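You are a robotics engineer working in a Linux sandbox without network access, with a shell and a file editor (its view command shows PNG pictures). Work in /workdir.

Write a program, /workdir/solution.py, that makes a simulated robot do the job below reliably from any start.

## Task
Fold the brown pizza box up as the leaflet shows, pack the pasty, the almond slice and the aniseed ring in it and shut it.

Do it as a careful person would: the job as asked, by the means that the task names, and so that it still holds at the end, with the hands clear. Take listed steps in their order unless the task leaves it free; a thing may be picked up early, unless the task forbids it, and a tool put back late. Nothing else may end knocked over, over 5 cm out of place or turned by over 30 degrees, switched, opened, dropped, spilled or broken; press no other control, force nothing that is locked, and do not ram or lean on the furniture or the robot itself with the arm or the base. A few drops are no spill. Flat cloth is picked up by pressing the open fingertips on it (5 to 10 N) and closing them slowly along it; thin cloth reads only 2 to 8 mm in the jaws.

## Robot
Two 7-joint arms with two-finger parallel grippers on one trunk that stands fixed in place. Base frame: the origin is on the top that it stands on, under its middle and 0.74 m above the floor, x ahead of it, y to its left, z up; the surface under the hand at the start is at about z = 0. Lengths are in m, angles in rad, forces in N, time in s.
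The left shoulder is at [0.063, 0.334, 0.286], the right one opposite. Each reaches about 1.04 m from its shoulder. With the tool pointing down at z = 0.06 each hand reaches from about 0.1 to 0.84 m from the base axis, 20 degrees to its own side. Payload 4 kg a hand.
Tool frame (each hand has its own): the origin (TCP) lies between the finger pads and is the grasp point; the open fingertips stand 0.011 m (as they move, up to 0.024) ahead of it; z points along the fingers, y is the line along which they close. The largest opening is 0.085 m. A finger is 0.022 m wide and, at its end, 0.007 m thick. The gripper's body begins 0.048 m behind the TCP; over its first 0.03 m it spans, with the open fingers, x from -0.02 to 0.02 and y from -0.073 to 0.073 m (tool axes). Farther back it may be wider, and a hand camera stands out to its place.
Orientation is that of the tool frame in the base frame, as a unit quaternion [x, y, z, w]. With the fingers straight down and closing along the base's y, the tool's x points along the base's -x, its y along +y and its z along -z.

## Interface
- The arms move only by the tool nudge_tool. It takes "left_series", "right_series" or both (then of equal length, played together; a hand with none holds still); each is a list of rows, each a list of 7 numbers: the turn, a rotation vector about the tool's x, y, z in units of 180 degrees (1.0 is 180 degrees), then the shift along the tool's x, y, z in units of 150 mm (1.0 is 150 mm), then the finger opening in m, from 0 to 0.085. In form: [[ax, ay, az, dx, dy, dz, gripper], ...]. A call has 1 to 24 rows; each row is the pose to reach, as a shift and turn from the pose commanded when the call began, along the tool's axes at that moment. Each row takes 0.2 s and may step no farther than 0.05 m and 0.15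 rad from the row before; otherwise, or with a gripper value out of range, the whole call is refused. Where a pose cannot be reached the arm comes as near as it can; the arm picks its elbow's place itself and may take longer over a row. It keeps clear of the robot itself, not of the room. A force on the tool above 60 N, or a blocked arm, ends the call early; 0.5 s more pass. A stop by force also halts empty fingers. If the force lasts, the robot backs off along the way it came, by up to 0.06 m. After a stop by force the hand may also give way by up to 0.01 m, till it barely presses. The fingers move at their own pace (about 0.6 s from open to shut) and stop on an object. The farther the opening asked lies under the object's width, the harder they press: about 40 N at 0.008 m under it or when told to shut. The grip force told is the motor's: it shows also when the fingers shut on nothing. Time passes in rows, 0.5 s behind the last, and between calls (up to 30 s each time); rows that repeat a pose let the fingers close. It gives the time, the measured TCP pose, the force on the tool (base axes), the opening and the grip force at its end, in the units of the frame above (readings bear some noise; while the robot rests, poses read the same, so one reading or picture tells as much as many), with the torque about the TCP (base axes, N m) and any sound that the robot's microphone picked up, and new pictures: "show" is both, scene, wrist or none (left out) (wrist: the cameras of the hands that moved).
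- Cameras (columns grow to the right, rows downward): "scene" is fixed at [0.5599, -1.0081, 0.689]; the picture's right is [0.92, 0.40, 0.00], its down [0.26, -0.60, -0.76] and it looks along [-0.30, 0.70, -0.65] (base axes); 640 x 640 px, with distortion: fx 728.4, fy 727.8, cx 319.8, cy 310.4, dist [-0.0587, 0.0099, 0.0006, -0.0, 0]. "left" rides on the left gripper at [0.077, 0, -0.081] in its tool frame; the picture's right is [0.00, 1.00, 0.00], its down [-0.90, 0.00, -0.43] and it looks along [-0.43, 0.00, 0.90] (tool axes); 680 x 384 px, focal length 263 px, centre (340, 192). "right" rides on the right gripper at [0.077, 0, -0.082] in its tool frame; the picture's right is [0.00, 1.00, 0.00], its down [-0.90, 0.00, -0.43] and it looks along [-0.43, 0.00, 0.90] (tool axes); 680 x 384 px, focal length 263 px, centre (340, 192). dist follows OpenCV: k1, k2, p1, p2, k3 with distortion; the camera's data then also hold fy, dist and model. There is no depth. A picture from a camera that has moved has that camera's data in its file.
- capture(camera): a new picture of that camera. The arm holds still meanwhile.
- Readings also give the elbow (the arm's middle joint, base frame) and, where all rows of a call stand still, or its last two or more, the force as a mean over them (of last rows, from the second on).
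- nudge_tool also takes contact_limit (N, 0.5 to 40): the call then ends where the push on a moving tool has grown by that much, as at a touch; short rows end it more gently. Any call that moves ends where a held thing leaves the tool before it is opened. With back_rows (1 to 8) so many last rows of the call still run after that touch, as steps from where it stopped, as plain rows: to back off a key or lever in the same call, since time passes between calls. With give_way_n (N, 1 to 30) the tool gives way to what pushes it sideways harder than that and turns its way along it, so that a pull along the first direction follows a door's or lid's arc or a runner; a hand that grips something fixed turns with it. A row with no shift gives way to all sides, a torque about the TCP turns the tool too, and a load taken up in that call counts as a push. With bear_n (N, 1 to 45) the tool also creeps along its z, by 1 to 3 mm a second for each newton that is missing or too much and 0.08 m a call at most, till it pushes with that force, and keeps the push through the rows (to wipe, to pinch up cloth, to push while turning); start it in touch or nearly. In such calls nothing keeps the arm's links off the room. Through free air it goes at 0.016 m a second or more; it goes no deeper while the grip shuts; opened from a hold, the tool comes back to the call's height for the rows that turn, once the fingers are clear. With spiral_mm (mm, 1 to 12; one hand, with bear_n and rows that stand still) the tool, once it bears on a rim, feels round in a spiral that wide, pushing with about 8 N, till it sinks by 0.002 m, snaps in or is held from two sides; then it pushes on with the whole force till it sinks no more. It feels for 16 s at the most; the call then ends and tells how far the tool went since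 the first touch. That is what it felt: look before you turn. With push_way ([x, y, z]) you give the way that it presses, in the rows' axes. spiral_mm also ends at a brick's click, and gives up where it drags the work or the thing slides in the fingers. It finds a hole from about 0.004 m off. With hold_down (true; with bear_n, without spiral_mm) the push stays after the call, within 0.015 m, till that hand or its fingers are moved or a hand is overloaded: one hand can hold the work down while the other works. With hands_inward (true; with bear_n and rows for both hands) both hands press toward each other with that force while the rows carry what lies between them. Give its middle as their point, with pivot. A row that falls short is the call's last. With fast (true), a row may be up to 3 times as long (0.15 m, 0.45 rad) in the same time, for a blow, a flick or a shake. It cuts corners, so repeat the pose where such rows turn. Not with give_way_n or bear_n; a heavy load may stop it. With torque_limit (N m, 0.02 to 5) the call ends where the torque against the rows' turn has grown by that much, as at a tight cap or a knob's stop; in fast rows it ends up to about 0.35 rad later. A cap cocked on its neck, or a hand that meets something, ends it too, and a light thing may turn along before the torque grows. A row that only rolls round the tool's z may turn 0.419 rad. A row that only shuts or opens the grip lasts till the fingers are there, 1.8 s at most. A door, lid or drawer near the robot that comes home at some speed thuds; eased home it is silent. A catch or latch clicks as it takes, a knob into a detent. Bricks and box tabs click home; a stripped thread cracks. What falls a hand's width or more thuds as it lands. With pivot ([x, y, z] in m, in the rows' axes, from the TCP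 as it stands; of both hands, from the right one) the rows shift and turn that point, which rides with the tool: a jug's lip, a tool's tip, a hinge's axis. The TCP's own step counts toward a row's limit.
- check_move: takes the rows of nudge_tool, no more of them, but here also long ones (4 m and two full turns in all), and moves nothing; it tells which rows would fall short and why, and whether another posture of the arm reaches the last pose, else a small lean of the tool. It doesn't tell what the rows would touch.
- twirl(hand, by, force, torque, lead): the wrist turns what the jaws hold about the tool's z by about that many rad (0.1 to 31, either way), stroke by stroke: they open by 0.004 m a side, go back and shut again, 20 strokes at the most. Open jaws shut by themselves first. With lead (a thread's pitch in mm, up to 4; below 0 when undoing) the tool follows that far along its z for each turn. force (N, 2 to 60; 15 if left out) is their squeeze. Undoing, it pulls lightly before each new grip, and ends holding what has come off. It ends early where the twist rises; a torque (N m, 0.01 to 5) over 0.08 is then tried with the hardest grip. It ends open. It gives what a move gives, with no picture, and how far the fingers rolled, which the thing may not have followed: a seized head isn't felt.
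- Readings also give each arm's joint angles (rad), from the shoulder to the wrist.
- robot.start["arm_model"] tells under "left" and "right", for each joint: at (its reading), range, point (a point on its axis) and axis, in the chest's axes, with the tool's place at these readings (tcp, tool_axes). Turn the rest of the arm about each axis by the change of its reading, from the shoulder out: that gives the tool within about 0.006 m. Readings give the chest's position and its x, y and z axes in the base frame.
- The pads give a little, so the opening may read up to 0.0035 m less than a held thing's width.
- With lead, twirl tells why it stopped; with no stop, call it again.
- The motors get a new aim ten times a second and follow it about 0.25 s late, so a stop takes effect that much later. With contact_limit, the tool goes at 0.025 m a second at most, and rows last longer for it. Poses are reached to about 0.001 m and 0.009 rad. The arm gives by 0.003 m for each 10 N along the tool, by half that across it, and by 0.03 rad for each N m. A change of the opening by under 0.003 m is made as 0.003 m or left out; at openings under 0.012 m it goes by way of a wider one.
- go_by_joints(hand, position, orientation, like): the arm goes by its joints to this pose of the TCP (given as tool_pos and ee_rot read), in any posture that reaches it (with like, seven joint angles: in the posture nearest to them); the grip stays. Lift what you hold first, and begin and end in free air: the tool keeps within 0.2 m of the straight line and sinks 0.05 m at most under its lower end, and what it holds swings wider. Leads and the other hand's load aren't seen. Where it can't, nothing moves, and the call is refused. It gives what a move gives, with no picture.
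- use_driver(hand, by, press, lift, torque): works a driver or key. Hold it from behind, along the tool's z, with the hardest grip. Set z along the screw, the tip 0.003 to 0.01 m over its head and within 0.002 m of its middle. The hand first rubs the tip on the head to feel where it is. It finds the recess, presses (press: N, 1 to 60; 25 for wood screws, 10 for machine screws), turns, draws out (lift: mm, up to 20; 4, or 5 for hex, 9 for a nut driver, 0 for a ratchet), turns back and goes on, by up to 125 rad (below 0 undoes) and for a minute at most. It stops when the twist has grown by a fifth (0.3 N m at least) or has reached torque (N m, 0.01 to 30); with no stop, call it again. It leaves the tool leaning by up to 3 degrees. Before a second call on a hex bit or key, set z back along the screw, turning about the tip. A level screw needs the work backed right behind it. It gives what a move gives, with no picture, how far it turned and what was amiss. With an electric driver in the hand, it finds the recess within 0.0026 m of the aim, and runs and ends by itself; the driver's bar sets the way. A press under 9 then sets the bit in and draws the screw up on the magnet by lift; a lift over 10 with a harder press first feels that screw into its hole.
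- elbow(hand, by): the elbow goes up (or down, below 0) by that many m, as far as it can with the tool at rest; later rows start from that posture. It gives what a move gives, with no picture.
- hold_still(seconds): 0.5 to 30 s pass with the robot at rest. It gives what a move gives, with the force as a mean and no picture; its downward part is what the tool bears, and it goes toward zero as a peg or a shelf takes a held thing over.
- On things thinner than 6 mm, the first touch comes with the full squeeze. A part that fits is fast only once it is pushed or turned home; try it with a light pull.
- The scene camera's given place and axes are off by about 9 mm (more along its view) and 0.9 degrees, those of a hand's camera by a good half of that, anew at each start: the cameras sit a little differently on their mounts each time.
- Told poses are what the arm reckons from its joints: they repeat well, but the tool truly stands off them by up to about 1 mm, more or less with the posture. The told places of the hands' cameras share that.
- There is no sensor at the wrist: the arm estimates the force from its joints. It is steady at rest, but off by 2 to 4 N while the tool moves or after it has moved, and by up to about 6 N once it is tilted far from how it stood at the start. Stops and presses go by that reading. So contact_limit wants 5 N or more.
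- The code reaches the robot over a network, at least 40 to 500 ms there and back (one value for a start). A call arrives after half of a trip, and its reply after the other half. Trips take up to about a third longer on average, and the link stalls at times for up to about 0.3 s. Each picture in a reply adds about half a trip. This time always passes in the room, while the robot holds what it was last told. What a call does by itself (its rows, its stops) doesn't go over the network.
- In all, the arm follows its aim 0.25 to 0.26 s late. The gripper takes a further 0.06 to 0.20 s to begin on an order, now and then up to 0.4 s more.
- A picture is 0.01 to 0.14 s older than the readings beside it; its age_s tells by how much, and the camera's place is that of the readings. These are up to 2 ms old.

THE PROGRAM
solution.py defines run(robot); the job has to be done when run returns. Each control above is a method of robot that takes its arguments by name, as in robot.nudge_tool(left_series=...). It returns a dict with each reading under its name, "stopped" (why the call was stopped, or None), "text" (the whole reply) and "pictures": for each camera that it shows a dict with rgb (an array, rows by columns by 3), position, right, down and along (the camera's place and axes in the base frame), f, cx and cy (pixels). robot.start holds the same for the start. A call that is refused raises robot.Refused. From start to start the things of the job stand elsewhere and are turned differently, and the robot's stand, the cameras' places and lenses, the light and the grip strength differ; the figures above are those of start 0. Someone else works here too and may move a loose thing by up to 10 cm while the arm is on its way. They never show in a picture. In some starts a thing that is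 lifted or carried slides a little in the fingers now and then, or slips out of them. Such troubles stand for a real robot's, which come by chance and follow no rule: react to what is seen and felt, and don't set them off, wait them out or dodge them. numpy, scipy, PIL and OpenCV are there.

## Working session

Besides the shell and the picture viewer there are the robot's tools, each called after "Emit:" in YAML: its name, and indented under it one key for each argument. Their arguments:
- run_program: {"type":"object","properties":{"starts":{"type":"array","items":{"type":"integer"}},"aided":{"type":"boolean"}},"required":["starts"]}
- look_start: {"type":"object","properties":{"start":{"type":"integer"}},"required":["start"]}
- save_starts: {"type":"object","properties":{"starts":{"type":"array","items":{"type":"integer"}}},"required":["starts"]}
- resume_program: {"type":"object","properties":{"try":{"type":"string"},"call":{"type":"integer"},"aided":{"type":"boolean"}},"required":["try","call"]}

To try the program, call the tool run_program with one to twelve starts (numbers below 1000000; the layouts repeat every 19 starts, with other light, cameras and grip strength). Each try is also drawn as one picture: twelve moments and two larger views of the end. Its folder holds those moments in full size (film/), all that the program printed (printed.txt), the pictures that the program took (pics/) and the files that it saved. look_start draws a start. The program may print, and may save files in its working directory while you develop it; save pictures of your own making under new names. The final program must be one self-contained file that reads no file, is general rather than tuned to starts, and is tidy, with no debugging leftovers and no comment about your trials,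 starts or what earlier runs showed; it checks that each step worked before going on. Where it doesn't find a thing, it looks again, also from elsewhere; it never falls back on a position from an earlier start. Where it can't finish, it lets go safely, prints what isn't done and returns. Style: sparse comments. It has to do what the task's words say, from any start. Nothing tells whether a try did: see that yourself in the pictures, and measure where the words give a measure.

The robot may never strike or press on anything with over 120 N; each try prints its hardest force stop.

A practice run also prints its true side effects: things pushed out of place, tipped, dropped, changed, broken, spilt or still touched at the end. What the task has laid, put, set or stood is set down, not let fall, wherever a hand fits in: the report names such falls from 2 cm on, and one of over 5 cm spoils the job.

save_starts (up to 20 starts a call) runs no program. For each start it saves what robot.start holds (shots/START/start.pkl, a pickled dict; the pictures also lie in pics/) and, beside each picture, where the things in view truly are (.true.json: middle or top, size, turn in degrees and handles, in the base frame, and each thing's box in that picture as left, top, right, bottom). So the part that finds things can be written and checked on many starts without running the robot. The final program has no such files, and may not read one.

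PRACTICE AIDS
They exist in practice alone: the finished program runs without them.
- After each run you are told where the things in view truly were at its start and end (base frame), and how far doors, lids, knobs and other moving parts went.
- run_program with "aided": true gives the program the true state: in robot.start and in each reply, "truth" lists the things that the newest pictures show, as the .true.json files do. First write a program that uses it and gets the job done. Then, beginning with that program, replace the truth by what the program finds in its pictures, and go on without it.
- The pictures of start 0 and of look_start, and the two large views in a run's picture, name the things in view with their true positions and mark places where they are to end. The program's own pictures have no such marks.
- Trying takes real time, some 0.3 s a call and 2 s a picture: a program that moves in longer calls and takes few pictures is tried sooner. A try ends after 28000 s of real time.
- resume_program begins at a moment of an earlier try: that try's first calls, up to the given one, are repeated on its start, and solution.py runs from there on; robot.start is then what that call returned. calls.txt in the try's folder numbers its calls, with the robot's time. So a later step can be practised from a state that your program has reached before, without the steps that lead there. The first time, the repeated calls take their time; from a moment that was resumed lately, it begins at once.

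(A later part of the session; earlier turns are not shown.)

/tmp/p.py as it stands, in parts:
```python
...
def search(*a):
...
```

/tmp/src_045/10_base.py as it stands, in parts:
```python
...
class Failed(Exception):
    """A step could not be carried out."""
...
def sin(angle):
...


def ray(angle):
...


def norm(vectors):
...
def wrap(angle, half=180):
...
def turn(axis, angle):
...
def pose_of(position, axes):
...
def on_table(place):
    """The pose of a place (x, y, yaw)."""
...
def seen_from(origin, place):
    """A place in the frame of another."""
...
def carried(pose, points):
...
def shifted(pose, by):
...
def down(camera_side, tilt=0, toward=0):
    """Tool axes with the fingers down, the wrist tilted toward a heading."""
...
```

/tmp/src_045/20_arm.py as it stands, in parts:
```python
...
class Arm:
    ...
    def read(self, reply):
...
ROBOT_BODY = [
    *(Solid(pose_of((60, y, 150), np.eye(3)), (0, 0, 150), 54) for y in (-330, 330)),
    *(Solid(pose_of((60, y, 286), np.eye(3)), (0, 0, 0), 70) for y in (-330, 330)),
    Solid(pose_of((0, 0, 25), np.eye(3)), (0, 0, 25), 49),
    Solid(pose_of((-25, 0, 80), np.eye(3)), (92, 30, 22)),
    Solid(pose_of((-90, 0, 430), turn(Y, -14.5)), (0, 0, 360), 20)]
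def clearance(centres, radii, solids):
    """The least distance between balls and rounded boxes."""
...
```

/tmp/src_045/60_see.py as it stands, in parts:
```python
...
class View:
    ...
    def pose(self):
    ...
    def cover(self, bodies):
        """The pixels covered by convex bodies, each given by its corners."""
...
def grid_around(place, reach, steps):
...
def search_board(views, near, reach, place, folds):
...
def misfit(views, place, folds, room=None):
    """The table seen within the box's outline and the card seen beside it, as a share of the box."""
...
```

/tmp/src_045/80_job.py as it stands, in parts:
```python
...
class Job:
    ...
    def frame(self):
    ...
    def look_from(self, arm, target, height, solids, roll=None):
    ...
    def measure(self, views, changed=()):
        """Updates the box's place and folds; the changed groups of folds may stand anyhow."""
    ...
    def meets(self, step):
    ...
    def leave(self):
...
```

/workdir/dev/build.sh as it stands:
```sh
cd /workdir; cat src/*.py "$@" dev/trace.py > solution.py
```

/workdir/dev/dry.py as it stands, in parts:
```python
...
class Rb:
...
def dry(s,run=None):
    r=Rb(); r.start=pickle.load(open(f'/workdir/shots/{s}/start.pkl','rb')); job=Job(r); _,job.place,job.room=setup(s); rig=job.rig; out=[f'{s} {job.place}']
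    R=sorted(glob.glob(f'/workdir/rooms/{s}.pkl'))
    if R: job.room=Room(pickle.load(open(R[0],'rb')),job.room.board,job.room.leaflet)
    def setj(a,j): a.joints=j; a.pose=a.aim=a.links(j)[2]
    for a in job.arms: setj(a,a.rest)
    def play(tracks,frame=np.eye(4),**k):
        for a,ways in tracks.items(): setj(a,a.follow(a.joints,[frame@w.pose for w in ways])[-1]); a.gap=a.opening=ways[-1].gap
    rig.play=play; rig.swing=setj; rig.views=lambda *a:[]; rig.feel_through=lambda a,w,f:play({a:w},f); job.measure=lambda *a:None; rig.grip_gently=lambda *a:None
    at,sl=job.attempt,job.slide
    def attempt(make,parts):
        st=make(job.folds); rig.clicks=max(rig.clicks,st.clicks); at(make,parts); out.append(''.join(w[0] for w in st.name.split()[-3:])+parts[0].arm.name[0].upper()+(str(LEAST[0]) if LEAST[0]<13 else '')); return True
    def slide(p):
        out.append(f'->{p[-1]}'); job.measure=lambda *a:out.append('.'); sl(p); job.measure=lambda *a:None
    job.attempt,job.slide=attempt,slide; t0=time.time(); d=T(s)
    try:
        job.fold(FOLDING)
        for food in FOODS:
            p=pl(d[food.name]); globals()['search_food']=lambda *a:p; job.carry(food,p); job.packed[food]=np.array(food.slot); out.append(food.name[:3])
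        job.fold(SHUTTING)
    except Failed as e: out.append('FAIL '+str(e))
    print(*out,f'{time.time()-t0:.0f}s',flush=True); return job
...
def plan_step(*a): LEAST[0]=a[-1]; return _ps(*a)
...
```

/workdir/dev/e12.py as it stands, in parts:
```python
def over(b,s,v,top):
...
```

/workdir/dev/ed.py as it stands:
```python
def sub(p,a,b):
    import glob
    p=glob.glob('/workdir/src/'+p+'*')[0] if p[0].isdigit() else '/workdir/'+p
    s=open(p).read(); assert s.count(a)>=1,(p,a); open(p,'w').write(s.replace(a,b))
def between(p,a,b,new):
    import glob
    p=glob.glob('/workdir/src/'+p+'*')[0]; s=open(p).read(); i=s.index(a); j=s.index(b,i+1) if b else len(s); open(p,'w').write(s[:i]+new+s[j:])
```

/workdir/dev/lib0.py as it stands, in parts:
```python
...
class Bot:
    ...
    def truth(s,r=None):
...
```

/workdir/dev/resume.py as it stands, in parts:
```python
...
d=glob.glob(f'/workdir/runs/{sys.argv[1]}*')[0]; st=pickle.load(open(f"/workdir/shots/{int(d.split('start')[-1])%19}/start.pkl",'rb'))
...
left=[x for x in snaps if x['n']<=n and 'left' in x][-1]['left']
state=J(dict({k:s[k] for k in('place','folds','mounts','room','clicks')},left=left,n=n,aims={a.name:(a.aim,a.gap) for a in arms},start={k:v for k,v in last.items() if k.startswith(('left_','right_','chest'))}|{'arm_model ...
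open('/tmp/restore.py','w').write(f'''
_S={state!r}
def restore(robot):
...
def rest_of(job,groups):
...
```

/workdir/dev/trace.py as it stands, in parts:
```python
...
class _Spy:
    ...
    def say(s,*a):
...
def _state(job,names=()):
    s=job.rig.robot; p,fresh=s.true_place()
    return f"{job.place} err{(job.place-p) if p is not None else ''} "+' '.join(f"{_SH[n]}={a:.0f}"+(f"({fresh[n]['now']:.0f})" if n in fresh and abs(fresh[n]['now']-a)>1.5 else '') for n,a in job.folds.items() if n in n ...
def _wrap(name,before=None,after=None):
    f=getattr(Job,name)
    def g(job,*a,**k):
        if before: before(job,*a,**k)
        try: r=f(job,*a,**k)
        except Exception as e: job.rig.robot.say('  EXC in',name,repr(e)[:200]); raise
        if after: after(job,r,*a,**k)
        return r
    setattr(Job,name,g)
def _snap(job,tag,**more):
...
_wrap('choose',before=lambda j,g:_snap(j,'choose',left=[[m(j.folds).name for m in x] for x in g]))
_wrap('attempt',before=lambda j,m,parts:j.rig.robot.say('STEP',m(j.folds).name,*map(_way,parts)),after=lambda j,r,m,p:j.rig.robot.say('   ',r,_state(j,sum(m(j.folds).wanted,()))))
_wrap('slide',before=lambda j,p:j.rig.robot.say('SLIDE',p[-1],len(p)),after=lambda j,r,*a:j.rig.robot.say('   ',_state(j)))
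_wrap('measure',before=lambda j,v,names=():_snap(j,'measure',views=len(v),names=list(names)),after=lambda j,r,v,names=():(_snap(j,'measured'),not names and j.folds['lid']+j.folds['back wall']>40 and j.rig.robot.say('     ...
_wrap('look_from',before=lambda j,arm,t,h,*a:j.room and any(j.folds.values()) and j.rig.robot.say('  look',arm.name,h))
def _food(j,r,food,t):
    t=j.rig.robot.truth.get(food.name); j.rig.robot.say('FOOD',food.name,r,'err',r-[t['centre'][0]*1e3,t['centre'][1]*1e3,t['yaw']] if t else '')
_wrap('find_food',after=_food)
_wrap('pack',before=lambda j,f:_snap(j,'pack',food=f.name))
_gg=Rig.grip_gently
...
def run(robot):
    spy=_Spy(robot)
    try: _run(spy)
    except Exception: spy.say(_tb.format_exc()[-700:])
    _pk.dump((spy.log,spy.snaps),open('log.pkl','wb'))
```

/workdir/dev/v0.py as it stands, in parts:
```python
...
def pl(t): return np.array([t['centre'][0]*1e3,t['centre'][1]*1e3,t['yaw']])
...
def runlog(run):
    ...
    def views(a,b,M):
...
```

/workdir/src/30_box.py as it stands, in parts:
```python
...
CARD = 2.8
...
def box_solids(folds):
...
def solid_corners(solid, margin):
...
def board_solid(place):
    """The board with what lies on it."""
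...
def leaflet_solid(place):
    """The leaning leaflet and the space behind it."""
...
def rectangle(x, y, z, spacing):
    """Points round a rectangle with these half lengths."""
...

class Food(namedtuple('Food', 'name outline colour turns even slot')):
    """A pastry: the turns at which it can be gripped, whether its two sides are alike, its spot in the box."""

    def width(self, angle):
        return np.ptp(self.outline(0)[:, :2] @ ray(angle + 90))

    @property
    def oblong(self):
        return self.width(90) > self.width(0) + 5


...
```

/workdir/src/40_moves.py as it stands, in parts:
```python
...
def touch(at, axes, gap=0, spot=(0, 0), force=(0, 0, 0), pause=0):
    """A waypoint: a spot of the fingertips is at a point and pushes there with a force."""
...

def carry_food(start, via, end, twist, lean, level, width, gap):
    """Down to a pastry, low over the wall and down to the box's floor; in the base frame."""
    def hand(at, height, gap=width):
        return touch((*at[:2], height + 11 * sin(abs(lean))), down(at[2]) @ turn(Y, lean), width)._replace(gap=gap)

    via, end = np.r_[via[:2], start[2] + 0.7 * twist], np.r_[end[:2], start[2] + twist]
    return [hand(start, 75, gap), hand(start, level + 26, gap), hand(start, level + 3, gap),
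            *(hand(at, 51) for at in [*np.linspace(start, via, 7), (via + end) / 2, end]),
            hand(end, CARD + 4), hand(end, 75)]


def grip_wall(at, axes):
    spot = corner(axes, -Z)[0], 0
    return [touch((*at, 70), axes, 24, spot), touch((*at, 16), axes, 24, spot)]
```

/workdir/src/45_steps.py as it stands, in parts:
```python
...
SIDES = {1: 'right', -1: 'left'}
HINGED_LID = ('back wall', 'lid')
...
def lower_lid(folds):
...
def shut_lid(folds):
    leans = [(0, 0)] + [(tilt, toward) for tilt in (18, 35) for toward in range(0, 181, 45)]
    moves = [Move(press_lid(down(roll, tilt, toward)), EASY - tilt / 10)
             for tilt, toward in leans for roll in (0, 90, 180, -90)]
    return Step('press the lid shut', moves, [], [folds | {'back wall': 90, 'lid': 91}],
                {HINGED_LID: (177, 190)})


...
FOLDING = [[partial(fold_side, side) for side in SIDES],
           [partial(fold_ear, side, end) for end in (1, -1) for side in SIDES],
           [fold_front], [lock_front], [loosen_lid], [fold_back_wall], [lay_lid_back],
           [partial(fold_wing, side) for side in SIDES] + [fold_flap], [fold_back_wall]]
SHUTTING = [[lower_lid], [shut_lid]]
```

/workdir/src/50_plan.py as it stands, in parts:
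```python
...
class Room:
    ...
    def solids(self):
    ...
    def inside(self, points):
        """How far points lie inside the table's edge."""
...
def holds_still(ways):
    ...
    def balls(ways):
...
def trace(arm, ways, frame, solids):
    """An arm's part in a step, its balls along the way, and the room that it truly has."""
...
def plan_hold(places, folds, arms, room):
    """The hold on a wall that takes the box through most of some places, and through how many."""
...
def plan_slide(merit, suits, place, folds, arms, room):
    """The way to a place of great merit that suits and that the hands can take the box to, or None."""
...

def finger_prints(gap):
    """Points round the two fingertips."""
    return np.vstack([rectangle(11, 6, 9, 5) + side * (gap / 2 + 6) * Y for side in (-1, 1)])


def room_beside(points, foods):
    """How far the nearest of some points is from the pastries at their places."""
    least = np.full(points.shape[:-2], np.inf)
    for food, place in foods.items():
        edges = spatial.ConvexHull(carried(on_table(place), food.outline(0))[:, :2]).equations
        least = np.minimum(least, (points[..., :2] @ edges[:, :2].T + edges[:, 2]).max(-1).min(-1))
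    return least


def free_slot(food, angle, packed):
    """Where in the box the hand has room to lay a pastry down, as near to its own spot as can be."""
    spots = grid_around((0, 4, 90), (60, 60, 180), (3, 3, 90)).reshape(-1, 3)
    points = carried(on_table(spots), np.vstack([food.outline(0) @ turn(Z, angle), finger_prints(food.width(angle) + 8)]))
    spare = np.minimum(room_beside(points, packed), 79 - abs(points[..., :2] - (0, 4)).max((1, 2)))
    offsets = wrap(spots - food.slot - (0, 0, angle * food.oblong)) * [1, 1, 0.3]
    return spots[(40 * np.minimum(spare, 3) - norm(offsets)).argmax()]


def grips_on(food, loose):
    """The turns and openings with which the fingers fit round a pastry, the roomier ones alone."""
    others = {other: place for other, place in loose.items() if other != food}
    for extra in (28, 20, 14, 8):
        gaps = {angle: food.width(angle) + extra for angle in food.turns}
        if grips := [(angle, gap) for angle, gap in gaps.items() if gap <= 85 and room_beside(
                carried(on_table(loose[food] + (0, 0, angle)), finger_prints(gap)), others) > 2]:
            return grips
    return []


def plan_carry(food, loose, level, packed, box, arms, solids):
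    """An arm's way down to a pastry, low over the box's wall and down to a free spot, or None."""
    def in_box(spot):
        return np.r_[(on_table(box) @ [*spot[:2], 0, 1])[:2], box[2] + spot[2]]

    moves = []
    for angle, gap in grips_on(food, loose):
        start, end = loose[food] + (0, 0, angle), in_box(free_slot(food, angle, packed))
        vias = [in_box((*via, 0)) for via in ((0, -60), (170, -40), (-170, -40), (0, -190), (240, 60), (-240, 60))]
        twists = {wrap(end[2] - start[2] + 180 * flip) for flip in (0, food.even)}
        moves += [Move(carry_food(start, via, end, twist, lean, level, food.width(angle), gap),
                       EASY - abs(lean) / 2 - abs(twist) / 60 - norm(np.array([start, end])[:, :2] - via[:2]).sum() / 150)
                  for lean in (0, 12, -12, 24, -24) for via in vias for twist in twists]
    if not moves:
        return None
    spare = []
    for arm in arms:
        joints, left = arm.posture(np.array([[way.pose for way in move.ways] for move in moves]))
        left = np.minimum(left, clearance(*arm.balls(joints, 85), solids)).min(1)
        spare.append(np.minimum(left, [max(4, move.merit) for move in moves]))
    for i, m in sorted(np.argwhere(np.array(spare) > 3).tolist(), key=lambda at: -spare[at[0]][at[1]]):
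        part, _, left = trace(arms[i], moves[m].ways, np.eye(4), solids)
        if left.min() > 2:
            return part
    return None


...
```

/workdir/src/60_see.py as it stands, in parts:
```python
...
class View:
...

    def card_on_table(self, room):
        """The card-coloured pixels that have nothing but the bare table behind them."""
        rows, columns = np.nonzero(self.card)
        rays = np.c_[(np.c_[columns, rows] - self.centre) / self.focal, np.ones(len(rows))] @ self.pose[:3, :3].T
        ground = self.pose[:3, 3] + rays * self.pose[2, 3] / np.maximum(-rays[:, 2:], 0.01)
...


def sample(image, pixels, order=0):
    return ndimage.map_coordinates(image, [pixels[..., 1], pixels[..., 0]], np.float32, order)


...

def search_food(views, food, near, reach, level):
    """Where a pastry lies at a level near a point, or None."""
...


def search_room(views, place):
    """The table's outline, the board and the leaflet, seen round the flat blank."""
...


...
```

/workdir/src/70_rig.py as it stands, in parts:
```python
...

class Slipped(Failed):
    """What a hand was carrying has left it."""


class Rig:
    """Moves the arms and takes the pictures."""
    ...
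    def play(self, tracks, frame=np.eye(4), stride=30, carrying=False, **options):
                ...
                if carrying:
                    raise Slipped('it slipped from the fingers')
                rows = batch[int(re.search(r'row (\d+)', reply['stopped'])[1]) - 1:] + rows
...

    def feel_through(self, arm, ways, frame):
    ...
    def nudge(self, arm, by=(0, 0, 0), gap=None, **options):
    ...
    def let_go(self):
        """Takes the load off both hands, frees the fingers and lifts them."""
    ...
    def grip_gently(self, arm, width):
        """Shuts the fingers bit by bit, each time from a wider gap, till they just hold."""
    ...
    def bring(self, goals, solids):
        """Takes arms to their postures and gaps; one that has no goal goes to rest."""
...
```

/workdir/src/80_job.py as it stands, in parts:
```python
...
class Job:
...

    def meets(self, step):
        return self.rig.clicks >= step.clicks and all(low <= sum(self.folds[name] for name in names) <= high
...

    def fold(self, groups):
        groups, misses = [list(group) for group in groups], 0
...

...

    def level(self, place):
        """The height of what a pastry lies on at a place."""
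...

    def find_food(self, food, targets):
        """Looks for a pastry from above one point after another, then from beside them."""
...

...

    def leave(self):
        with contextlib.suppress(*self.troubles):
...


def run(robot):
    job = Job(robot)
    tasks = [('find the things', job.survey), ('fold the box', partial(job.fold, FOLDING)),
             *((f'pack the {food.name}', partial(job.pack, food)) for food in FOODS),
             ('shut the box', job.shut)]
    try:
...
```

```bash
cd /workdir && export OMP_NUM_THREADS=1; cat > /tmp/e.py <<'EOF'
exec(open('/workdir/dev/ed.py').read())
between('30','class Food(','','''class Food(namedtuple('Food', 'name outline colour turns slot')):
    """A pastry, with the turns at which it can be gripped and its own spot in the box."""

    def width(self, angle):
        return np.ptp(self.outline(0)[:, :2] @ ray(angle + 90))


FOODS = [Food('pasty', pasty_outline, 'crust', (0, 180), (38, 0, 90)),
         Food('almond slice', slice_outline, 'icing', (0, 90, 180, 270), (-38, -28, 90)),
         Food('aniseed ring', ring_outline, 'crust', range(0, 360, 45), (-33, 42, 90))]


''')
sub('50',"""    spots = grid_around((0, 4, 90), (60, 60, 180), (3, 3, 90)).reshape(-1, 3)
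    points = carried(on_table(spots), np.vstack([food.outline(0) @ turn(Z, angle), finger_prints(food.width(angle) + 8)]))
""","""    spots = grid_around((0, 4, 90 + wrap(90 * round(angle / 90), 90)), (60, 60, 90), (3, 3, 90)).reshape(-1, 3)
    outline = food.outline(0) @ turn(Z, angle)
    points = carried(on_table(spots), np.vstack([outline, -outline, finger_prints(food.width(angle) + 8)]))
""")
sub('50',"""    offsets = wrap(spots - food.slot - (0, 0, angle * food.oblong)) * [1, 1, 0.3]
""","""    offsets = np.c_[spots[:, :2] - food.slot[:2], wrap(spots[:, 2] - angle - food.slot[2], 90) / 3]
""")
sub('50',"twists = {wrap(end[2] - start[2] + 180 * flip) for flip in (0, food.even)}","twists = [wrap(end[2] - start[2] + flip) for flip in (0, 180)]")
between('60',"    def card_on_table","def sample",'''    def over_table(self, room, margin):
        """The pixels that look at the table, past the leaflet and the robot."""
        rows, columns = np.indices(self.warmth.shape)
        rays = np.dstack([(np.dstack([columns, rows]) - self.centre) / self.focal, 1 + 0 * rows]) @ self.pose[:3, :3].T
        ground = self.pose[:3, 3] + rays * self.pose[2, 3] / np.maximum(-rays[..., 2:], 0.01)
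        return (room.inside(ground) > margin) & ~self.cover(
            solid_corners(solid, 8) for solid in [leaflet_solid(room.leaflet), *ROBOT_BODY])

    def card_on_table(self, room):
        return self.card & self.over_table(room, 15) & ~self.cover([solid_corners(board_solid(room.board), 8)])


''')
between('60',"def search_food","def search_room",'''def search_food(view, food, near, reach, level, room):
    """Where a pastry lies at a level near a point, or None."""
    image = (getattr(view, food.colour) - 0.5) * view.over_table(room, -25)
    probes = [(view, sign * image, food.outline(-sign * margin) + level * Z) for sign in (1, -1) for margin in (2, 7)]
    place, score = search((*near[:2], 0), (reach, reach, 180), probes)
    return place if score > 1.2 else None


''')
between('80',"    def slide","    def meets",'''    def slide(self, merit, suits):
        """Moves the box by its walls to a place that suits, if there is one."""
        way = plan_slide(merit, suits, self.place, self.folds, self.arms, self.room)
        while way is not None and len(way) > 1:
            part, count = plan_hold([self.place, *way[1:]], self.folds, self.arms, self.room)
            if not part:
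                raise Failed('no hand can move the box')
            arm, (above, *along) = part.arm, part.ways[:count + 1]
            self.rig.bring({arm: (part.joints, above.gap)}, self.solids)
            self.confirm(arm)
            self.rig.play({arm: along[:1]})
            self.rig.nudge(arm, gap=0)
            self.rig.play({arm: [grip._replace(pose=shifted(grip.pose, Z), gap=0) for grip in along]}, stride=12)
            self.place, way = way[count - 1], way[count - 1:]
            self.rig.nudge(arm, gap=above.gap)
            self.rig.nudge(arm, 60 * Z)
            self.measure(self.rig.views())

    def choose(self, groups):
        """The next step and the arms' parts in it; the box is moved where there is no room."""
        def first_step(place):
            for make, step in steps.items():
                if parts := plan_step(step, self.arms, on_table(place), self.room, least):
                    return make, parts
            return None

        steps = {make: make(self.folds) for make in groups[0]}
        can_slide = max(self.folds[name + ' side'] for name in SIDES.values()) > 75
        for least, slide in itertools.product((13, 8, 3), (can_slide, False)):
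            if found := first_step(self.place):
                return found
            if slide:
                self.slide(partial(room_ahead, groups, self.folds, self.arms, self.room, least + 2), first_step)
        raise Failed('there is no room to ' + steps[groups[0][0]].name)

    def attempt(self, make, parts):
        """Carries a step out and sees that it worked."""
        rig, planned = self.rig, self.corners
        rig.bring({part.arm: (part.joints, part.ways[0].gap) for part in parts}, self.solids)
        self.measure(rig.views())
        if norm(self.corners - planned).max() > 25:
            raise Failed('the box has moved')
        step = make(self.folds)
        tracks = {part.arm: moves[part.number].ways for part, moves in zip(parts, (step.moves, step.helps))}
        if held := holds_still(parts[-1].ways):
            (worker, work), (holder, holding) = tracks.items()
            rig.play({holder: holding[:2]}, self.frame)
            self.confirm(worker)
        try:
            if held:
                rig.play({holder: holding[2:]}, self.frame)
                rig.feel_through(worker, work, self.frame)
                rig.play({holder: holding[::-1]}, self.frame)
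            else:
                rig.play(tracks, self.frame)
        except self.troubles:
            rig.let_go()
        self.folds = step.stages[-1]
        self.measure(rig.views(), step.wanted)
        if not self.meets(step):
            raise Failed('could not ' + step.name)

''')
sub('80',"""    def slide(self, merit""",'''    def confirm(self, arm):
        if misfit(self.rig.views(arm.name, 'scene'), self.place, self.folds, self.room) > 0.03:
            raise Failed('the box has moved')

    def slide(self, merit''')
between('80',"    def fold(self","    def level",'''    def persist(self, action, tries):
        """Repeats an action that fails, each time with the hands freed and a new look at the box."""
        for _ in range(tries - 1):
            try:
                return action()
            except self.troubles:
                self.rig.let_go()
                self.measure(self.rig.views())
        return action()

    def fold(self, groups=FOLDING):
        def next_step():
            make, parts = self.choose(groups + SHUTTING)
            self.attempt(make, parts)
            return make

        while groups:
            done = self.persist(next_step, 5)
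            groups = [group for group in ([make for make in groups[0] if make is not done], *groups[1:]) if group]

    def shut(self):
        def lower_and_press():
            if not self.meets(lower_lid(self.folds)):
                self.attempt(*self.choose(SHUTTING))
            self.attempt(*self.choose(SHUTTING[1:]))

        self.persist(lower_and_press, 5)

''')
between('80',"    def find_food","    def leave",'''    def find_foods(self, targets):
        """Looks from above some points, then from beside them, for the pastries that are not packed."""
        loose = {}
        for aside, target in itertools.product(((0, 0), (70, 70), (-70, -70)), targets):
            arm = min(self.arms, key=lambda arm: norm(arm.shoulder[:2] - target[:2]))
            [view] = self.look_from(arm, target[:2] + aside, 290, self.solids)
            board, score = search_board([view], self.room.board, 130, self.place, self.folds)
            if score > 1.3:
                self.room.board = board
            for food in [food for food in FOODS if food not in loose | self.packed]:
                place = search_food(view, food, target[:2] + aside, 150, self.level(target), self.room)
                if place is None:
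                    continue
                spot = seen_from(self.place, place)
                if abs(carried(on_table(spot), food.outline(0))[:, :2] - (0, 4)).max() < 78:
                    self.packed[food] = spot
                else:
                    loose[food] = place
            if len(loose | self.packed) == len(FOODS):
                return loose
        raise Failed('a pastry is not in sight')

    def carry(self, food, loose):
        """Lays a pastry into the box."""
        def planned(box):
            high = [solid._replace(pose=on_table(box) @ solid.pose)
                    for solid in box_solids(self.folds) if solid.pose[2, 3] > 45]
            return plan_carry(food, loose, level, self.packed, box, self.arms, self.room.solids[1:] + high)

        def nearness(boxes):
            return -norm((on_table(boxes) @ (0, -150, 0, 1))[:, :2] - place[:2]) / 10

        rig, place, level = self.rig, loose[food], self.level(loose[food])
        if not planned(self.place):
            self.slide(nearness, planned)
        if not (part := planned(self.place)):
            raise Failed(f'there is no room to carry the {food.name}')
        arm, (above, close, grip, *over, lay, away) = part.arm, part.ways
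        rig.bring({arm: (part.joints, above.gap)}, self.solids)
        rig.play({arm: [close]})
        seen = search_food(*rig.views(arm.name), food, place, 40, level, self.room)
        if seen is None or norm(offset := (seen - place) * [1, 1, 0]) > 9:
            raise Failed(f'the {food.name} has moved')
        rig.nudge(arm, offset)
        rig.play({arm: [grip._replace(pose=shifted(grip.pose, offset))]}, stride=1.2, contact_limit=6)
        rig.grip_gently(arm, lay.gap)
        for ways in (over[:1], over[1:], [lay]):
            rig.play({arm: [way._replace(gap=arm.gap) for way in ways]}, stride=18, carrying=True)
        rig.nudge(arm, gap=arm.gap + 12)
        rig.play({arm: [away._replace(gap=arm.gap)]})

    def pack(self):
        """Packs the pastries in their order, save where one lies in another's way."""
        def pack_one():
            hands = [arm.pose[:3, 3] for arm in self.arms if arm.pose[2, 3] < 120 and arm.gap > 20]
            loose = self.find_foods([*hands, self.room.board, self.place])
            if loose:
                self.carry(max((food for food in FOODS if food in loose),
                               key=lambda food: bool(grips_on(food, loose))), loose)
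            return loose

        for _ in range(9):
            if not self.persist(pack_one, 6):
                return
        raise Failed('the pastries do not stay in the box')

''')
sub('80',"""('fold the box', partial(job.fold, FOLDING)),
             *((f'pack the {food.name}', partial(job.pack, food)) for food in FOODS),
             ('shut the box', job.shut)]""","""('fold the box', job.fold),
             ('pack the pastries', job.pack), ('shut the box', job.shut)]""")
sub('70','''class Slipped(Failed):
    """What a hand was carrying has left it."""


''','')
sub('70',"Slipped(","Failed(")
sub('70',"'it slipped from the fingers'","'a pastry slipped from the fingers'")
sub('45',"{HINGED_LID: (177, 190)}","{HINGED_LID: (176, 190)}")
sub('dev/trace.py',"_wrap('slide',before=lambda j,p:j.rig.robot.say('SLIDE',p[-1],len(p)),after=lambda j,r,*a:j.rig.robot.say('   ',_state(j)))","_wrap('slide',before=lambda j,*a:j.rig.robot.say('SLIDE'),after=lambda j,r,*a:j.rig.robot.say('   ',_state(j)))")
sub('dev/trace.py',"after=lambda j,r,m,p:j.rig.robot.say('   ',r,_state(j,sum(m(j.folds).wanted,()))))","after=None)\n_wrap('meets',after=lambda j,r,st:j.rig.robot.say('   ',r,_state(j,sum(st.wanted,()))))\n_wrap('confirm');_wrap('carry')")
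sub('dev/trace.py',"err{(job.place-p) if","err{wrap(job.place-p) if")
sub('dev/trace.py',"""def _food(j,r,food,t):
    t=j.rig.robot.truth.get(food.name); j.rig.robot.say('FOOD',food.name,r,'err',r-[t['centre'][0]*1e3,t['centre'][1]*1e3,t['yaw']] if t else '')
_wrap('find_food',after=_food)
_wrap('pack',before=lambda j,f:_snap(j,'pack',food=f.name))""","""_sf=search_food
def search_food(v,food,*a):
    r=_sf(v,food,*a); t=_SPY[0].truth.get(food.name)
    if r is not None: _SPY[0].lines[-1]+=f" {food.name[:3]}{r.round()}"+(f"e{r[:2]-np.array(t['centre'][:2])*1e3}" if t else '')
    return r
_wrap('pack',before=lambda j:(_snap(j,'pack'),j.rig.robot.say('PACK')))
_SPY=[]""")
sub('dev/trace.py',"    spy=_Spy(robot)\n","    spy=_Spy(robot); _SPY.append(spy)\n")
sub('dev/dry.py',"""    def slide(p):
        out.append(f'->{p[-1]}'); job.measure=lambda *a:out.append('.'); sl(p); job.measure=lambda *a:None""","""    job.confirm=lambda a:None
    def slide(*p):
        job.measure=lambda *a:out.append(f'->{job.place}'); sl(*p); job.measure=lambda *a:None""")
sub('dev/dry.py',"at(make,parts);","job.meets=lambda s:True; at(make,parts);")
sub('dev/dry.py',"job.carry(food,p);","job.carry(food,{f:pl(d[f.name]) for f in FOODS if f not in job.packed});")
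EOF
python /tmp/e.py; cat > dev/x3.py <<'EOF'
def run(robot):
    job=restore(robot)
    try:
        if 'lead' not in _S['left'][0][0] and 'shut' not in _S['left'][0][0]:
            if _S['tag']!='pack': job.fold(rest_of(job,FOLDING))
            job.pack()
        job.shut()
    finally: job.leave()
EOF
sed -i "s/for k in('place','folds','mounts','room','clicks')/for k in('place','folds','mounts','room','clicks','tag')/" dev/resume.py
mkdir -p rooms; python - <<'EOF'
exec(open('/workdir/dev/v0.py').read())
for s in (0,4,17,2,10,11):
    log,snaps,rv=runlog(f'045_start{s}'); pickle.dump(np.array(snaps[0]['room'][0]),open(f'rooms/{s}.pkl','wb')); print(s,cv2.minAreaRect(np.float32(snaps[0]['room'][0])))
EOF
(nohup python dev/dry.py 9 17 > /tmp/d1.txt 2>&1 &) ; (nohup python dev/dry.py 16 18 > /tmp/d2.txt 2>&1 &) ; grep -n "FOOD" -B3 runs/045_start4/trace.txt | head -4 | cut -c1-100; sleep 240; cat /tmp/d1.txt /tmp/d2.txt
```

```text
0 ((209.40513610839844, -77.04107666015625), (691.499267578125, 1187.7762451171875), 44.790122985839844)
4 ((276.32525634765625, -147.48602294921875), (691.5504150390625, 1196.424560546875), 45.0)
17 ((294.39923095703125, -0.51593017578125), (696.0, 1194.0), 0.0)
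2 ((274.69110107421875, -146.46051025390625), (691.5504150390625, 1192.1820068359375), 45.0)
10 ((288.8194580078125, 196.10006713867188), (696.0, 1212.0), -0.0)
11 ((281.19537353515625, -141.8323974609375), (693.4554443359375, 1184.42919921875), 44.587806701660156)
34-#244 536s STEP fold up the back wall l:at[ -9. 308.] tilt49@56 cam162 r:at[ 13. -43.] tilt38@-60 
35-#259 585s     True [ 338.6 -356.    33.6] err[-0.4 -1.  -0.2] bw=43(47) lid=35(30) lbe=96(86)
36-#259 585s   look right 290
37:#263 600s FOOD pasty [ 545.8 -550.8  137.4] err [ 3.8 -1.8  3.4]
9 [ 176. -214.   34.] trsL3 ->[ 206. -139.   34.] tlsL rbeL lbeL rfeR lfeL tfwR tthL ->[ 251. -394.    4.] ottL tbwL tlbL trwR tlwL itfL tbwL8 pas alm ->[ 266. -379.   22.] ani ->[ 296. -259.  -56.] itbR tlsL 119s
16 [ 189. -168.   20.] tlsL ->[ 159. -138.   56.] trsL rbeL lbeL rfeL lfeL tfwL tthL ->[-21. 147.  86.] ->[-36. 162.  92.] ottL tbwL tlbL tlwL itfL ->[-36. 162. 110.] trwL tbwL3 ->[159.  -3.  14.] ->[ 249. -273.   20.] pas ->[ 234. -303.   32.] alm ->[ 264. -288.   50.] ani ->[ 249. -228.  -34.] itbR tlsL 210s
```

```bash
cd /workdir && export OMP_NUM_THREADS=1; cat > /tmp/e.py <<'EOF'
exec(open('/workdir/dev/ed.py').read())
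sub('50',"clearance(*arm.balls(joints, 85), solids)).min(1)","clearance(*arm.balls(joints, food.width(0)), solids)).min(1)")
sub('50',"np.array(spare) > 3)","np.array(spare) > 2)")
EOF
python /tmp/e.py; cat /tmp/d1.txt /tmp/d2.txt | grep "^1[78]"; python dev/resume.py 045_start4 259 dev/x3.py
```

```text
(no output)
```

Emit:
resume_program:
  try: "045_start4"
  call: 259
  aided: true

```text
start 4: the program ran to its end; ended at 816 s after 118 calls; force stops 0; side effects: none; picture: runs/046_start4/film.png
truly, at the start (base frame, m): brown pizza box middle [0.279, -0.443, 0.002], turned 69.0 degrees; pasty middle [0.542, -0.549, 0.023], turned 134.0 degrees; brown pizza box inside top [0.278, -0.442, 0.003], turned 69.0 degrees; almond slice middle [0.482, -0.607, 0.023], turned 134.0 degrees; aniseed ring middle [0.421, -0.666, 0.022], turned 134.0 degrees; baking board middle [0.482, -0.607, 0.006], turned 134.0 degrees; brown pizza box left front ear middle [0.346, -0.581, 0.002], turned to 0.0 degrees (shut 90.0, open 0.0); brown pizza box inner wall middle [0.424, -0.498, 0.002], turned to 0.0 degrees (shut 90.0, open 0.0); brown pizza box wall top middle [0.404, -0.49, 0.002], turned to 0.0 degrees (shut 90.0, open 0.0); brown pizza box front wall middle [0.383, -0.482, 0.002], turned to -0.0 degrees (shut 90.0, open 0.0); brown pizza box leaflet middle [0.562, -0.206, 0.133], turned -54.0 degrees; brown pizza box left side middle [0.242, -0.542, 0.002], turned to 0.0 degrees (shut 90.0, open 0.0); brown pizza box right front ear middle [0.421, -0.384, 0.002], turned to 0.0 degrees (shut 90.0, open 0.0); brown pizza box right side middle [0.317, -0.344, 0.002], turned to 0.0 degrees (shut 90.0, open 0.0); brown pizza box right back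 ear middle [0.214, -0.305, 0.002], turned to 0.0 degrees (shut 90.0, open 0.0); brown pizza box left back ear middle [0.139, -0.502, 0.002], turned to 0.0 degrees (shut 90.0, open 0.0)
truly, at the end (base frame, m): brown pizza box inside top [0.325, -0.371, 0.003], turned 81.0 degrees; brown pizza box wall top middle [0.414, -0.385, 0.04], turned to 89.2 degrees (shut 90.0, open 0.0); brown pizza box lid middle [0.322, -0.371, 0.037], turned to 90.9 degrees (shut 90.0, open 0.0); brown pizza box lid flap middle [0.405, -0.384, 0.021], turned to 95.9 degrees (shut 90.0, open 0.0); brown pizza box inner wall middle [0.41, -0.384, 0.021], turned to 89.7 degrees (shut 90.0, open 0.0); brown pizza box front wall middle [0.417, -0.385, 0.021], turned to 89.2 degrees (shut 90.0, open 0.0); brown pizza box left lid wing middle [0.311, -0.453, 0.023], turned to 86.9 degrees (shut 90.0, open 0.0); brown pizza box left side middle [0.313, -0.457, 0.021], turned to 89.3 degrees (shut 90.0, open 0.0); brown pizza box right side middle [0.34, -0.286, 0.021], turned to 89.7 degrees (shut 90.0, open 0.0); brown pizza box leaflet middle [0.562, -0.206, 0.133], turned -54.0 degrees; brown pizza box back wall middle [0.236, -0.357, 0.021], turned to 90.5 degrees (shut 90.0, open 0.0); baking board middle [0.482, -0.607, 0.006], turned 134.0 degrees
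truly, parts that move: brown pizza box left front ear turns from 90 (shut) to 0 (open) degrees: 0 at the start, -68.5 to 147.8 on the way, 89.5 at the end; brown pizza box inner wall turns from 90 (shut) to 0 (open) degrees: 0 at the start, 0 to 109.5 on the way, 89.7 at the end; brown pizza box wall top turns from 90 (shut) to 0 (open) degrees: 0 at the start, 0 to 97.8 on the way, 89.2 at the end; brown pizza box front wall turns from 90 (shut) to 0 (open) degrees: -0 at the start, -0 to 90.8 on the way, 89.2 at the end; brown pizza box left side turns from 90 (shut) to 0 (open) degrees: 0 at the start, 0 to 157.3 on the way, 89.3 at the end; brown pizza box right front ear turns from 90 (shut) to 0 (open) degrees: 0 at the start, -72 to 144.2 on the way, 89.5 at the end; brown pizza box right side turns from 90 (shut) to 0 (open) degrees: 0 at the start, 0 to 158.5 on the way, 89.7 at the end; brown pizza box right back ear turns from 90 (shut) to 0 (open) degrees: 0 at the start, -72 to 144.5 on the way, 89.1 at the end
```

```bash
cd /workdir && cut -c1-220 runs/046*/trace.txt; cat /tmp/d1.txt /tmp/d2.txt | grep "^1[78]"
```

```text
#259 0s RESUME
#259 0s PACK
#259 0s   look right 290 pas[ 547. -551.  136.]e[ 4.7 -1.8] alm[ 483. -607.  -46.]e[ 1.4 -0.3] ani[ 422. -666.  172.]e[1.3 0.4] pas[ 521. -570.  133.]e[1.2 0.2]
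#267 609s   EXC in carry Failed('the pasty has moved')
#272 612s     pre [ 340.7 -356.7   33.6] err[ 1.7 -1.7 -0.1] bw=42(47) lid=35(30) rw=48(52) lw=52
#272 612s   look right 290 pas[ 522. -570.  134.]e[ 1.6 -0. ] alm[ 483. -606.  -46.]e[0.7 1.5] ani[ 422. -665.  180.]e[0.6 1.2] alm[ 484. -606.  133.]e[2.2 1.5]
#286 640s   ! stopped in row 5 (right hand): the held thing left the tool; the commanded pose is now the measured one
#288 643s    grip 67.2 4.6
#293 652s   look right 290 alm[ 318. -396.  -57.]e[0.1 0.4]
#296 656s   look right 290 pas[ 524. -572.  134.]e[ 4.3 -1.7] ani[ 423. -665.  153.]e[1.7 0.5] pas[ 522. -572.  132.]e[ 1.5 -1.9]
#308 682s   ! stopped in row 5 (right hand): the held thing left the tool; the commanded pose is now the measured one
#313 690s    grip 32.1 4.4
#318 698s   look right 290 pas[ 372. -333.  124.]e[0.7 0.2]
#321 702s   look right 290 ani[ 422. -666. -188.]e[ 1.4 -0.1] ani[ 424. -669.  180.]e[ 2.9 -2.5]
#331 725s    grip 51.3 4.7
#337 736s   look right 290 ani[ 286. -333.  103.]e[ 1.5 -0.2]
#340 739s     False [ 340.7 -356.7   33.6] err[ 1.7 -1.7 -0.1] bw=42(47) lid=35(30) rw=48(52) lbe=95(86) lw=52(50)
#340 739s SLIDE
#352 767s     pre [ 326.3 -372.5   81.3] err[ 1.8 -2.  -0.2] bw=47 lid=29 rw=51 lbe=94(86) lw=52(50)
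#352 767s     [ 326.3 -372.5   81.3] err[ 1.8 -2.  -0.2] lbe=94(86)
#352 767s STEP lead the wings into the box l:at[127. 134.] tilt22@42 cam176 r:at[-126.  133.] tilt22@138 cam-176
#358 775s     pre [ 325.3 -371.5   81.4] err[ 0.8 -1.1 -0.2] bw=47 lid=29 rw=52 lbe=94(86) lw=51
#363 784s     True [ 326.2 -372.2   81.3] err[-0.3 -1.   0.2] bw=87(85) lid=62(64) rbe=80(89) rw=90(87) lw=87
#363 784s STEP press the lid shut r:at[ 0. -5.] tilt0@-180 cam180
#369 795s     pre [ 326.9 -371.6   81.3] err[ 0.4 -0.4  0.2] bw=86 lid=64 rw=91(87) lw=84(86)
#374 807s     True [ 327.5 -371.8   81.1] err[ 1.  -0.5  0. ] bw=90 lid=89(91) lw=80(87)
17 [  60. -160.   -5.] trsL ->[ 60. 155.  -5.] ->[330. 395.  49.] tlsR rbeL lbeR rfeL lfeR tfwR tthR ->[330. 305. -35.] ottL tbwL tlbL trwL tlwL itfL tbwL8 pas ->[ 180. -175.   13.] alm FAIL there is no room to carry the aniseed ring 178s
18 [ 278. -421.   44.] trsL tlsR rbeL rfeR lfeR ->[ 308. -481.  116.] lbeR ->[ 233. -316.  188.] tfwL tthL ottR tbwR tlbR tlwR itfR ->[ 248. -316.  200.] trwR tbwR8 ->[ 353. -466.  110.] pas alm ani ->[ 308. -421.   68.] itbL tlsR 108s
```

```bash
cd /workdir && export OMP_NUM_THREADS=1; cat > /tmp/e.py <<'EOF'
exec(open('/workdir/dev/ed.py').read())
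sub('30',"(38, 0, 90)","(0, 42, 0)"); sub('30',"(-38, -28, 90)","(-35, -33, 0)"); sub('30',"(-33, 42, 90)","(39, -29, 0)")
between('50',"def finger_prints","def room_beside",'''def finger_prints(gap, thickness):
    """Points round the two fingers."""
    return np.vstack([rectangle(11, thickness / 2, 9, 5) + side * (gap + thickness) / 2 * Y for side in (-1, 1)])


''')
between('50',"def free_slot","def plan_carry",'''def free_slot(food, angle, packed):
    """Where in the box the hand has room to lay a pastry down, as near to its own spot as can be."""
    spots = grid_around((0, 4, 0), (60, 60, 90), (3, 3, 90)).reshape(-1, 3)
    points = carried(on_table(spots), np.vstack([
        *(food.outline(0) @ turn(Z, angle + flip) for flip in (0, 180)), finger_prints(food.width(angle) + 8, 12)]))
    spare = np.minimum(room_beside(points, packed), 79 - abs(points[..., :2] - (0, 4)).max((1, 2)))
    crosswise = np.where(spots[:, 2], food.width(angle + 90) + 5, food.width(angle))
    return spots[(40 * np.minimum(spare, 3) - norm(spots[:, :2] - food.slot) - crosswise).argmax()]


def grips_on(food, loose):
    """The roomiest turns and openings with which the fingertips fit round a pastry."""
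    others = {other: place for other, place in loose.items() if other != food}
    for extra in (28, 20, 14, 10, 7):
        gaps = {angle: food.width(angle) + extra for angle in food.turns}
        if grips := [(angle, gap) for angle, gap in gaps.items() if gap <= 85 and extra / 3 < room_beside(
                carried(on_table(loose[food] + (0, 0, angle)), finger_prints(gap, 7)), others)]:
            return grips
    return []


''')
sub('30',"(0, 42, 0)","(0, 42)"); sub('30',"(-35, -33, 0)","(-35, -33)"); sub('30',"(39, -29, 0)","(39, -29)")
between('40',"def carry_food","def grip_wall",'''def carry_food(start, via, end, twist, lean, level, width, gap):
    """Down to a pastry, easing any close neighbour aside, and low over the wall; in the base frame."""
    def hand(at, height, gap=width, pause=0):
        return touch((*at[:2], height + 11 * sin(abs(lean))), down(at[2]) @ turn(Y, lean), gap, pause=pause)

    via, end = np.r_[via[:2], start[2] + 0.7 * twist], np.r_[end[:2], start[2] + twist]
    clear = max(gap, width + 12)
    return [hand(start, 75, gap), hand(start, level + 28, gap), hand(start, level + 15, gap),
            hand(start, level + 15, min(85, width + 30), 0.4), hand(start, level + 17, clear, 0.4),
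            hand(start, level + 3)._replace(gap=clear),
            *(hand(at, 51) for at in [*np.linspace(start, via, 7), (via + end) / 2, end]),
            hand(end, CARD + 4), hand(end, 75)]


''')
sub('80',"""        arm, (above, close, grip, *over, lay, away) = part.arm, part.ways
""","""        arm, (above, close, *lower), (*over, lay, away) = part.arm, part.ways[:6], part.ways[6:]
""")
sub('80',"""        rig.play({arm: [grip._replace(pose=shifted(grip.pose, offset))]}, stride=1.2, contact_limit=6)
""","""        rig.play({arm: lower}, pose_of(offset, np.eye(3)), stride=1.2, contact_limit=6)
""")
EOF
python /tmp/e.py; (nohup python dev/dry.py 17 > /tmp/d1.txt 2>&1 &) ; python dev/dry.py 8; sh dev/build.sh
```

```text
Traceback (most recent call last):
  File "/workdir/dev/dry.py", line 30, in <module>
    for s in map(int,sys.argv[1:]): dry(s)
                                    ~~~^^^
  File "/workdir/dev/dry.py", line 23, in dry
    p=pl(d[food.name]); globals()['search_food']=lambda *a:p; job.carry(food,{f:pl(d[f.name]) for f in FOODS if f not in job.packed}); job.packed[food]=np.array(food.slot); out.append(food.name[:3])
                                                              ~~~~~~~~~^^^^^^^^^^^^^^^^^^^^^^^^^^^^^^^^^^^^^^^^^^^^^^^^^^^^^^^^^^^^^^
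  File "<string>", line 1687, in carry
  File "<string>", line 1681, in planned
  File "<string>", line 1009, in plan_carry
  File "<string>", line 986, in free_slot
  File "<string>", line 976, in room_beside
  File "<string>", line 61, in on_table
ValueError: operands could not be broadcast together with shapes (2,) (3,) 
```

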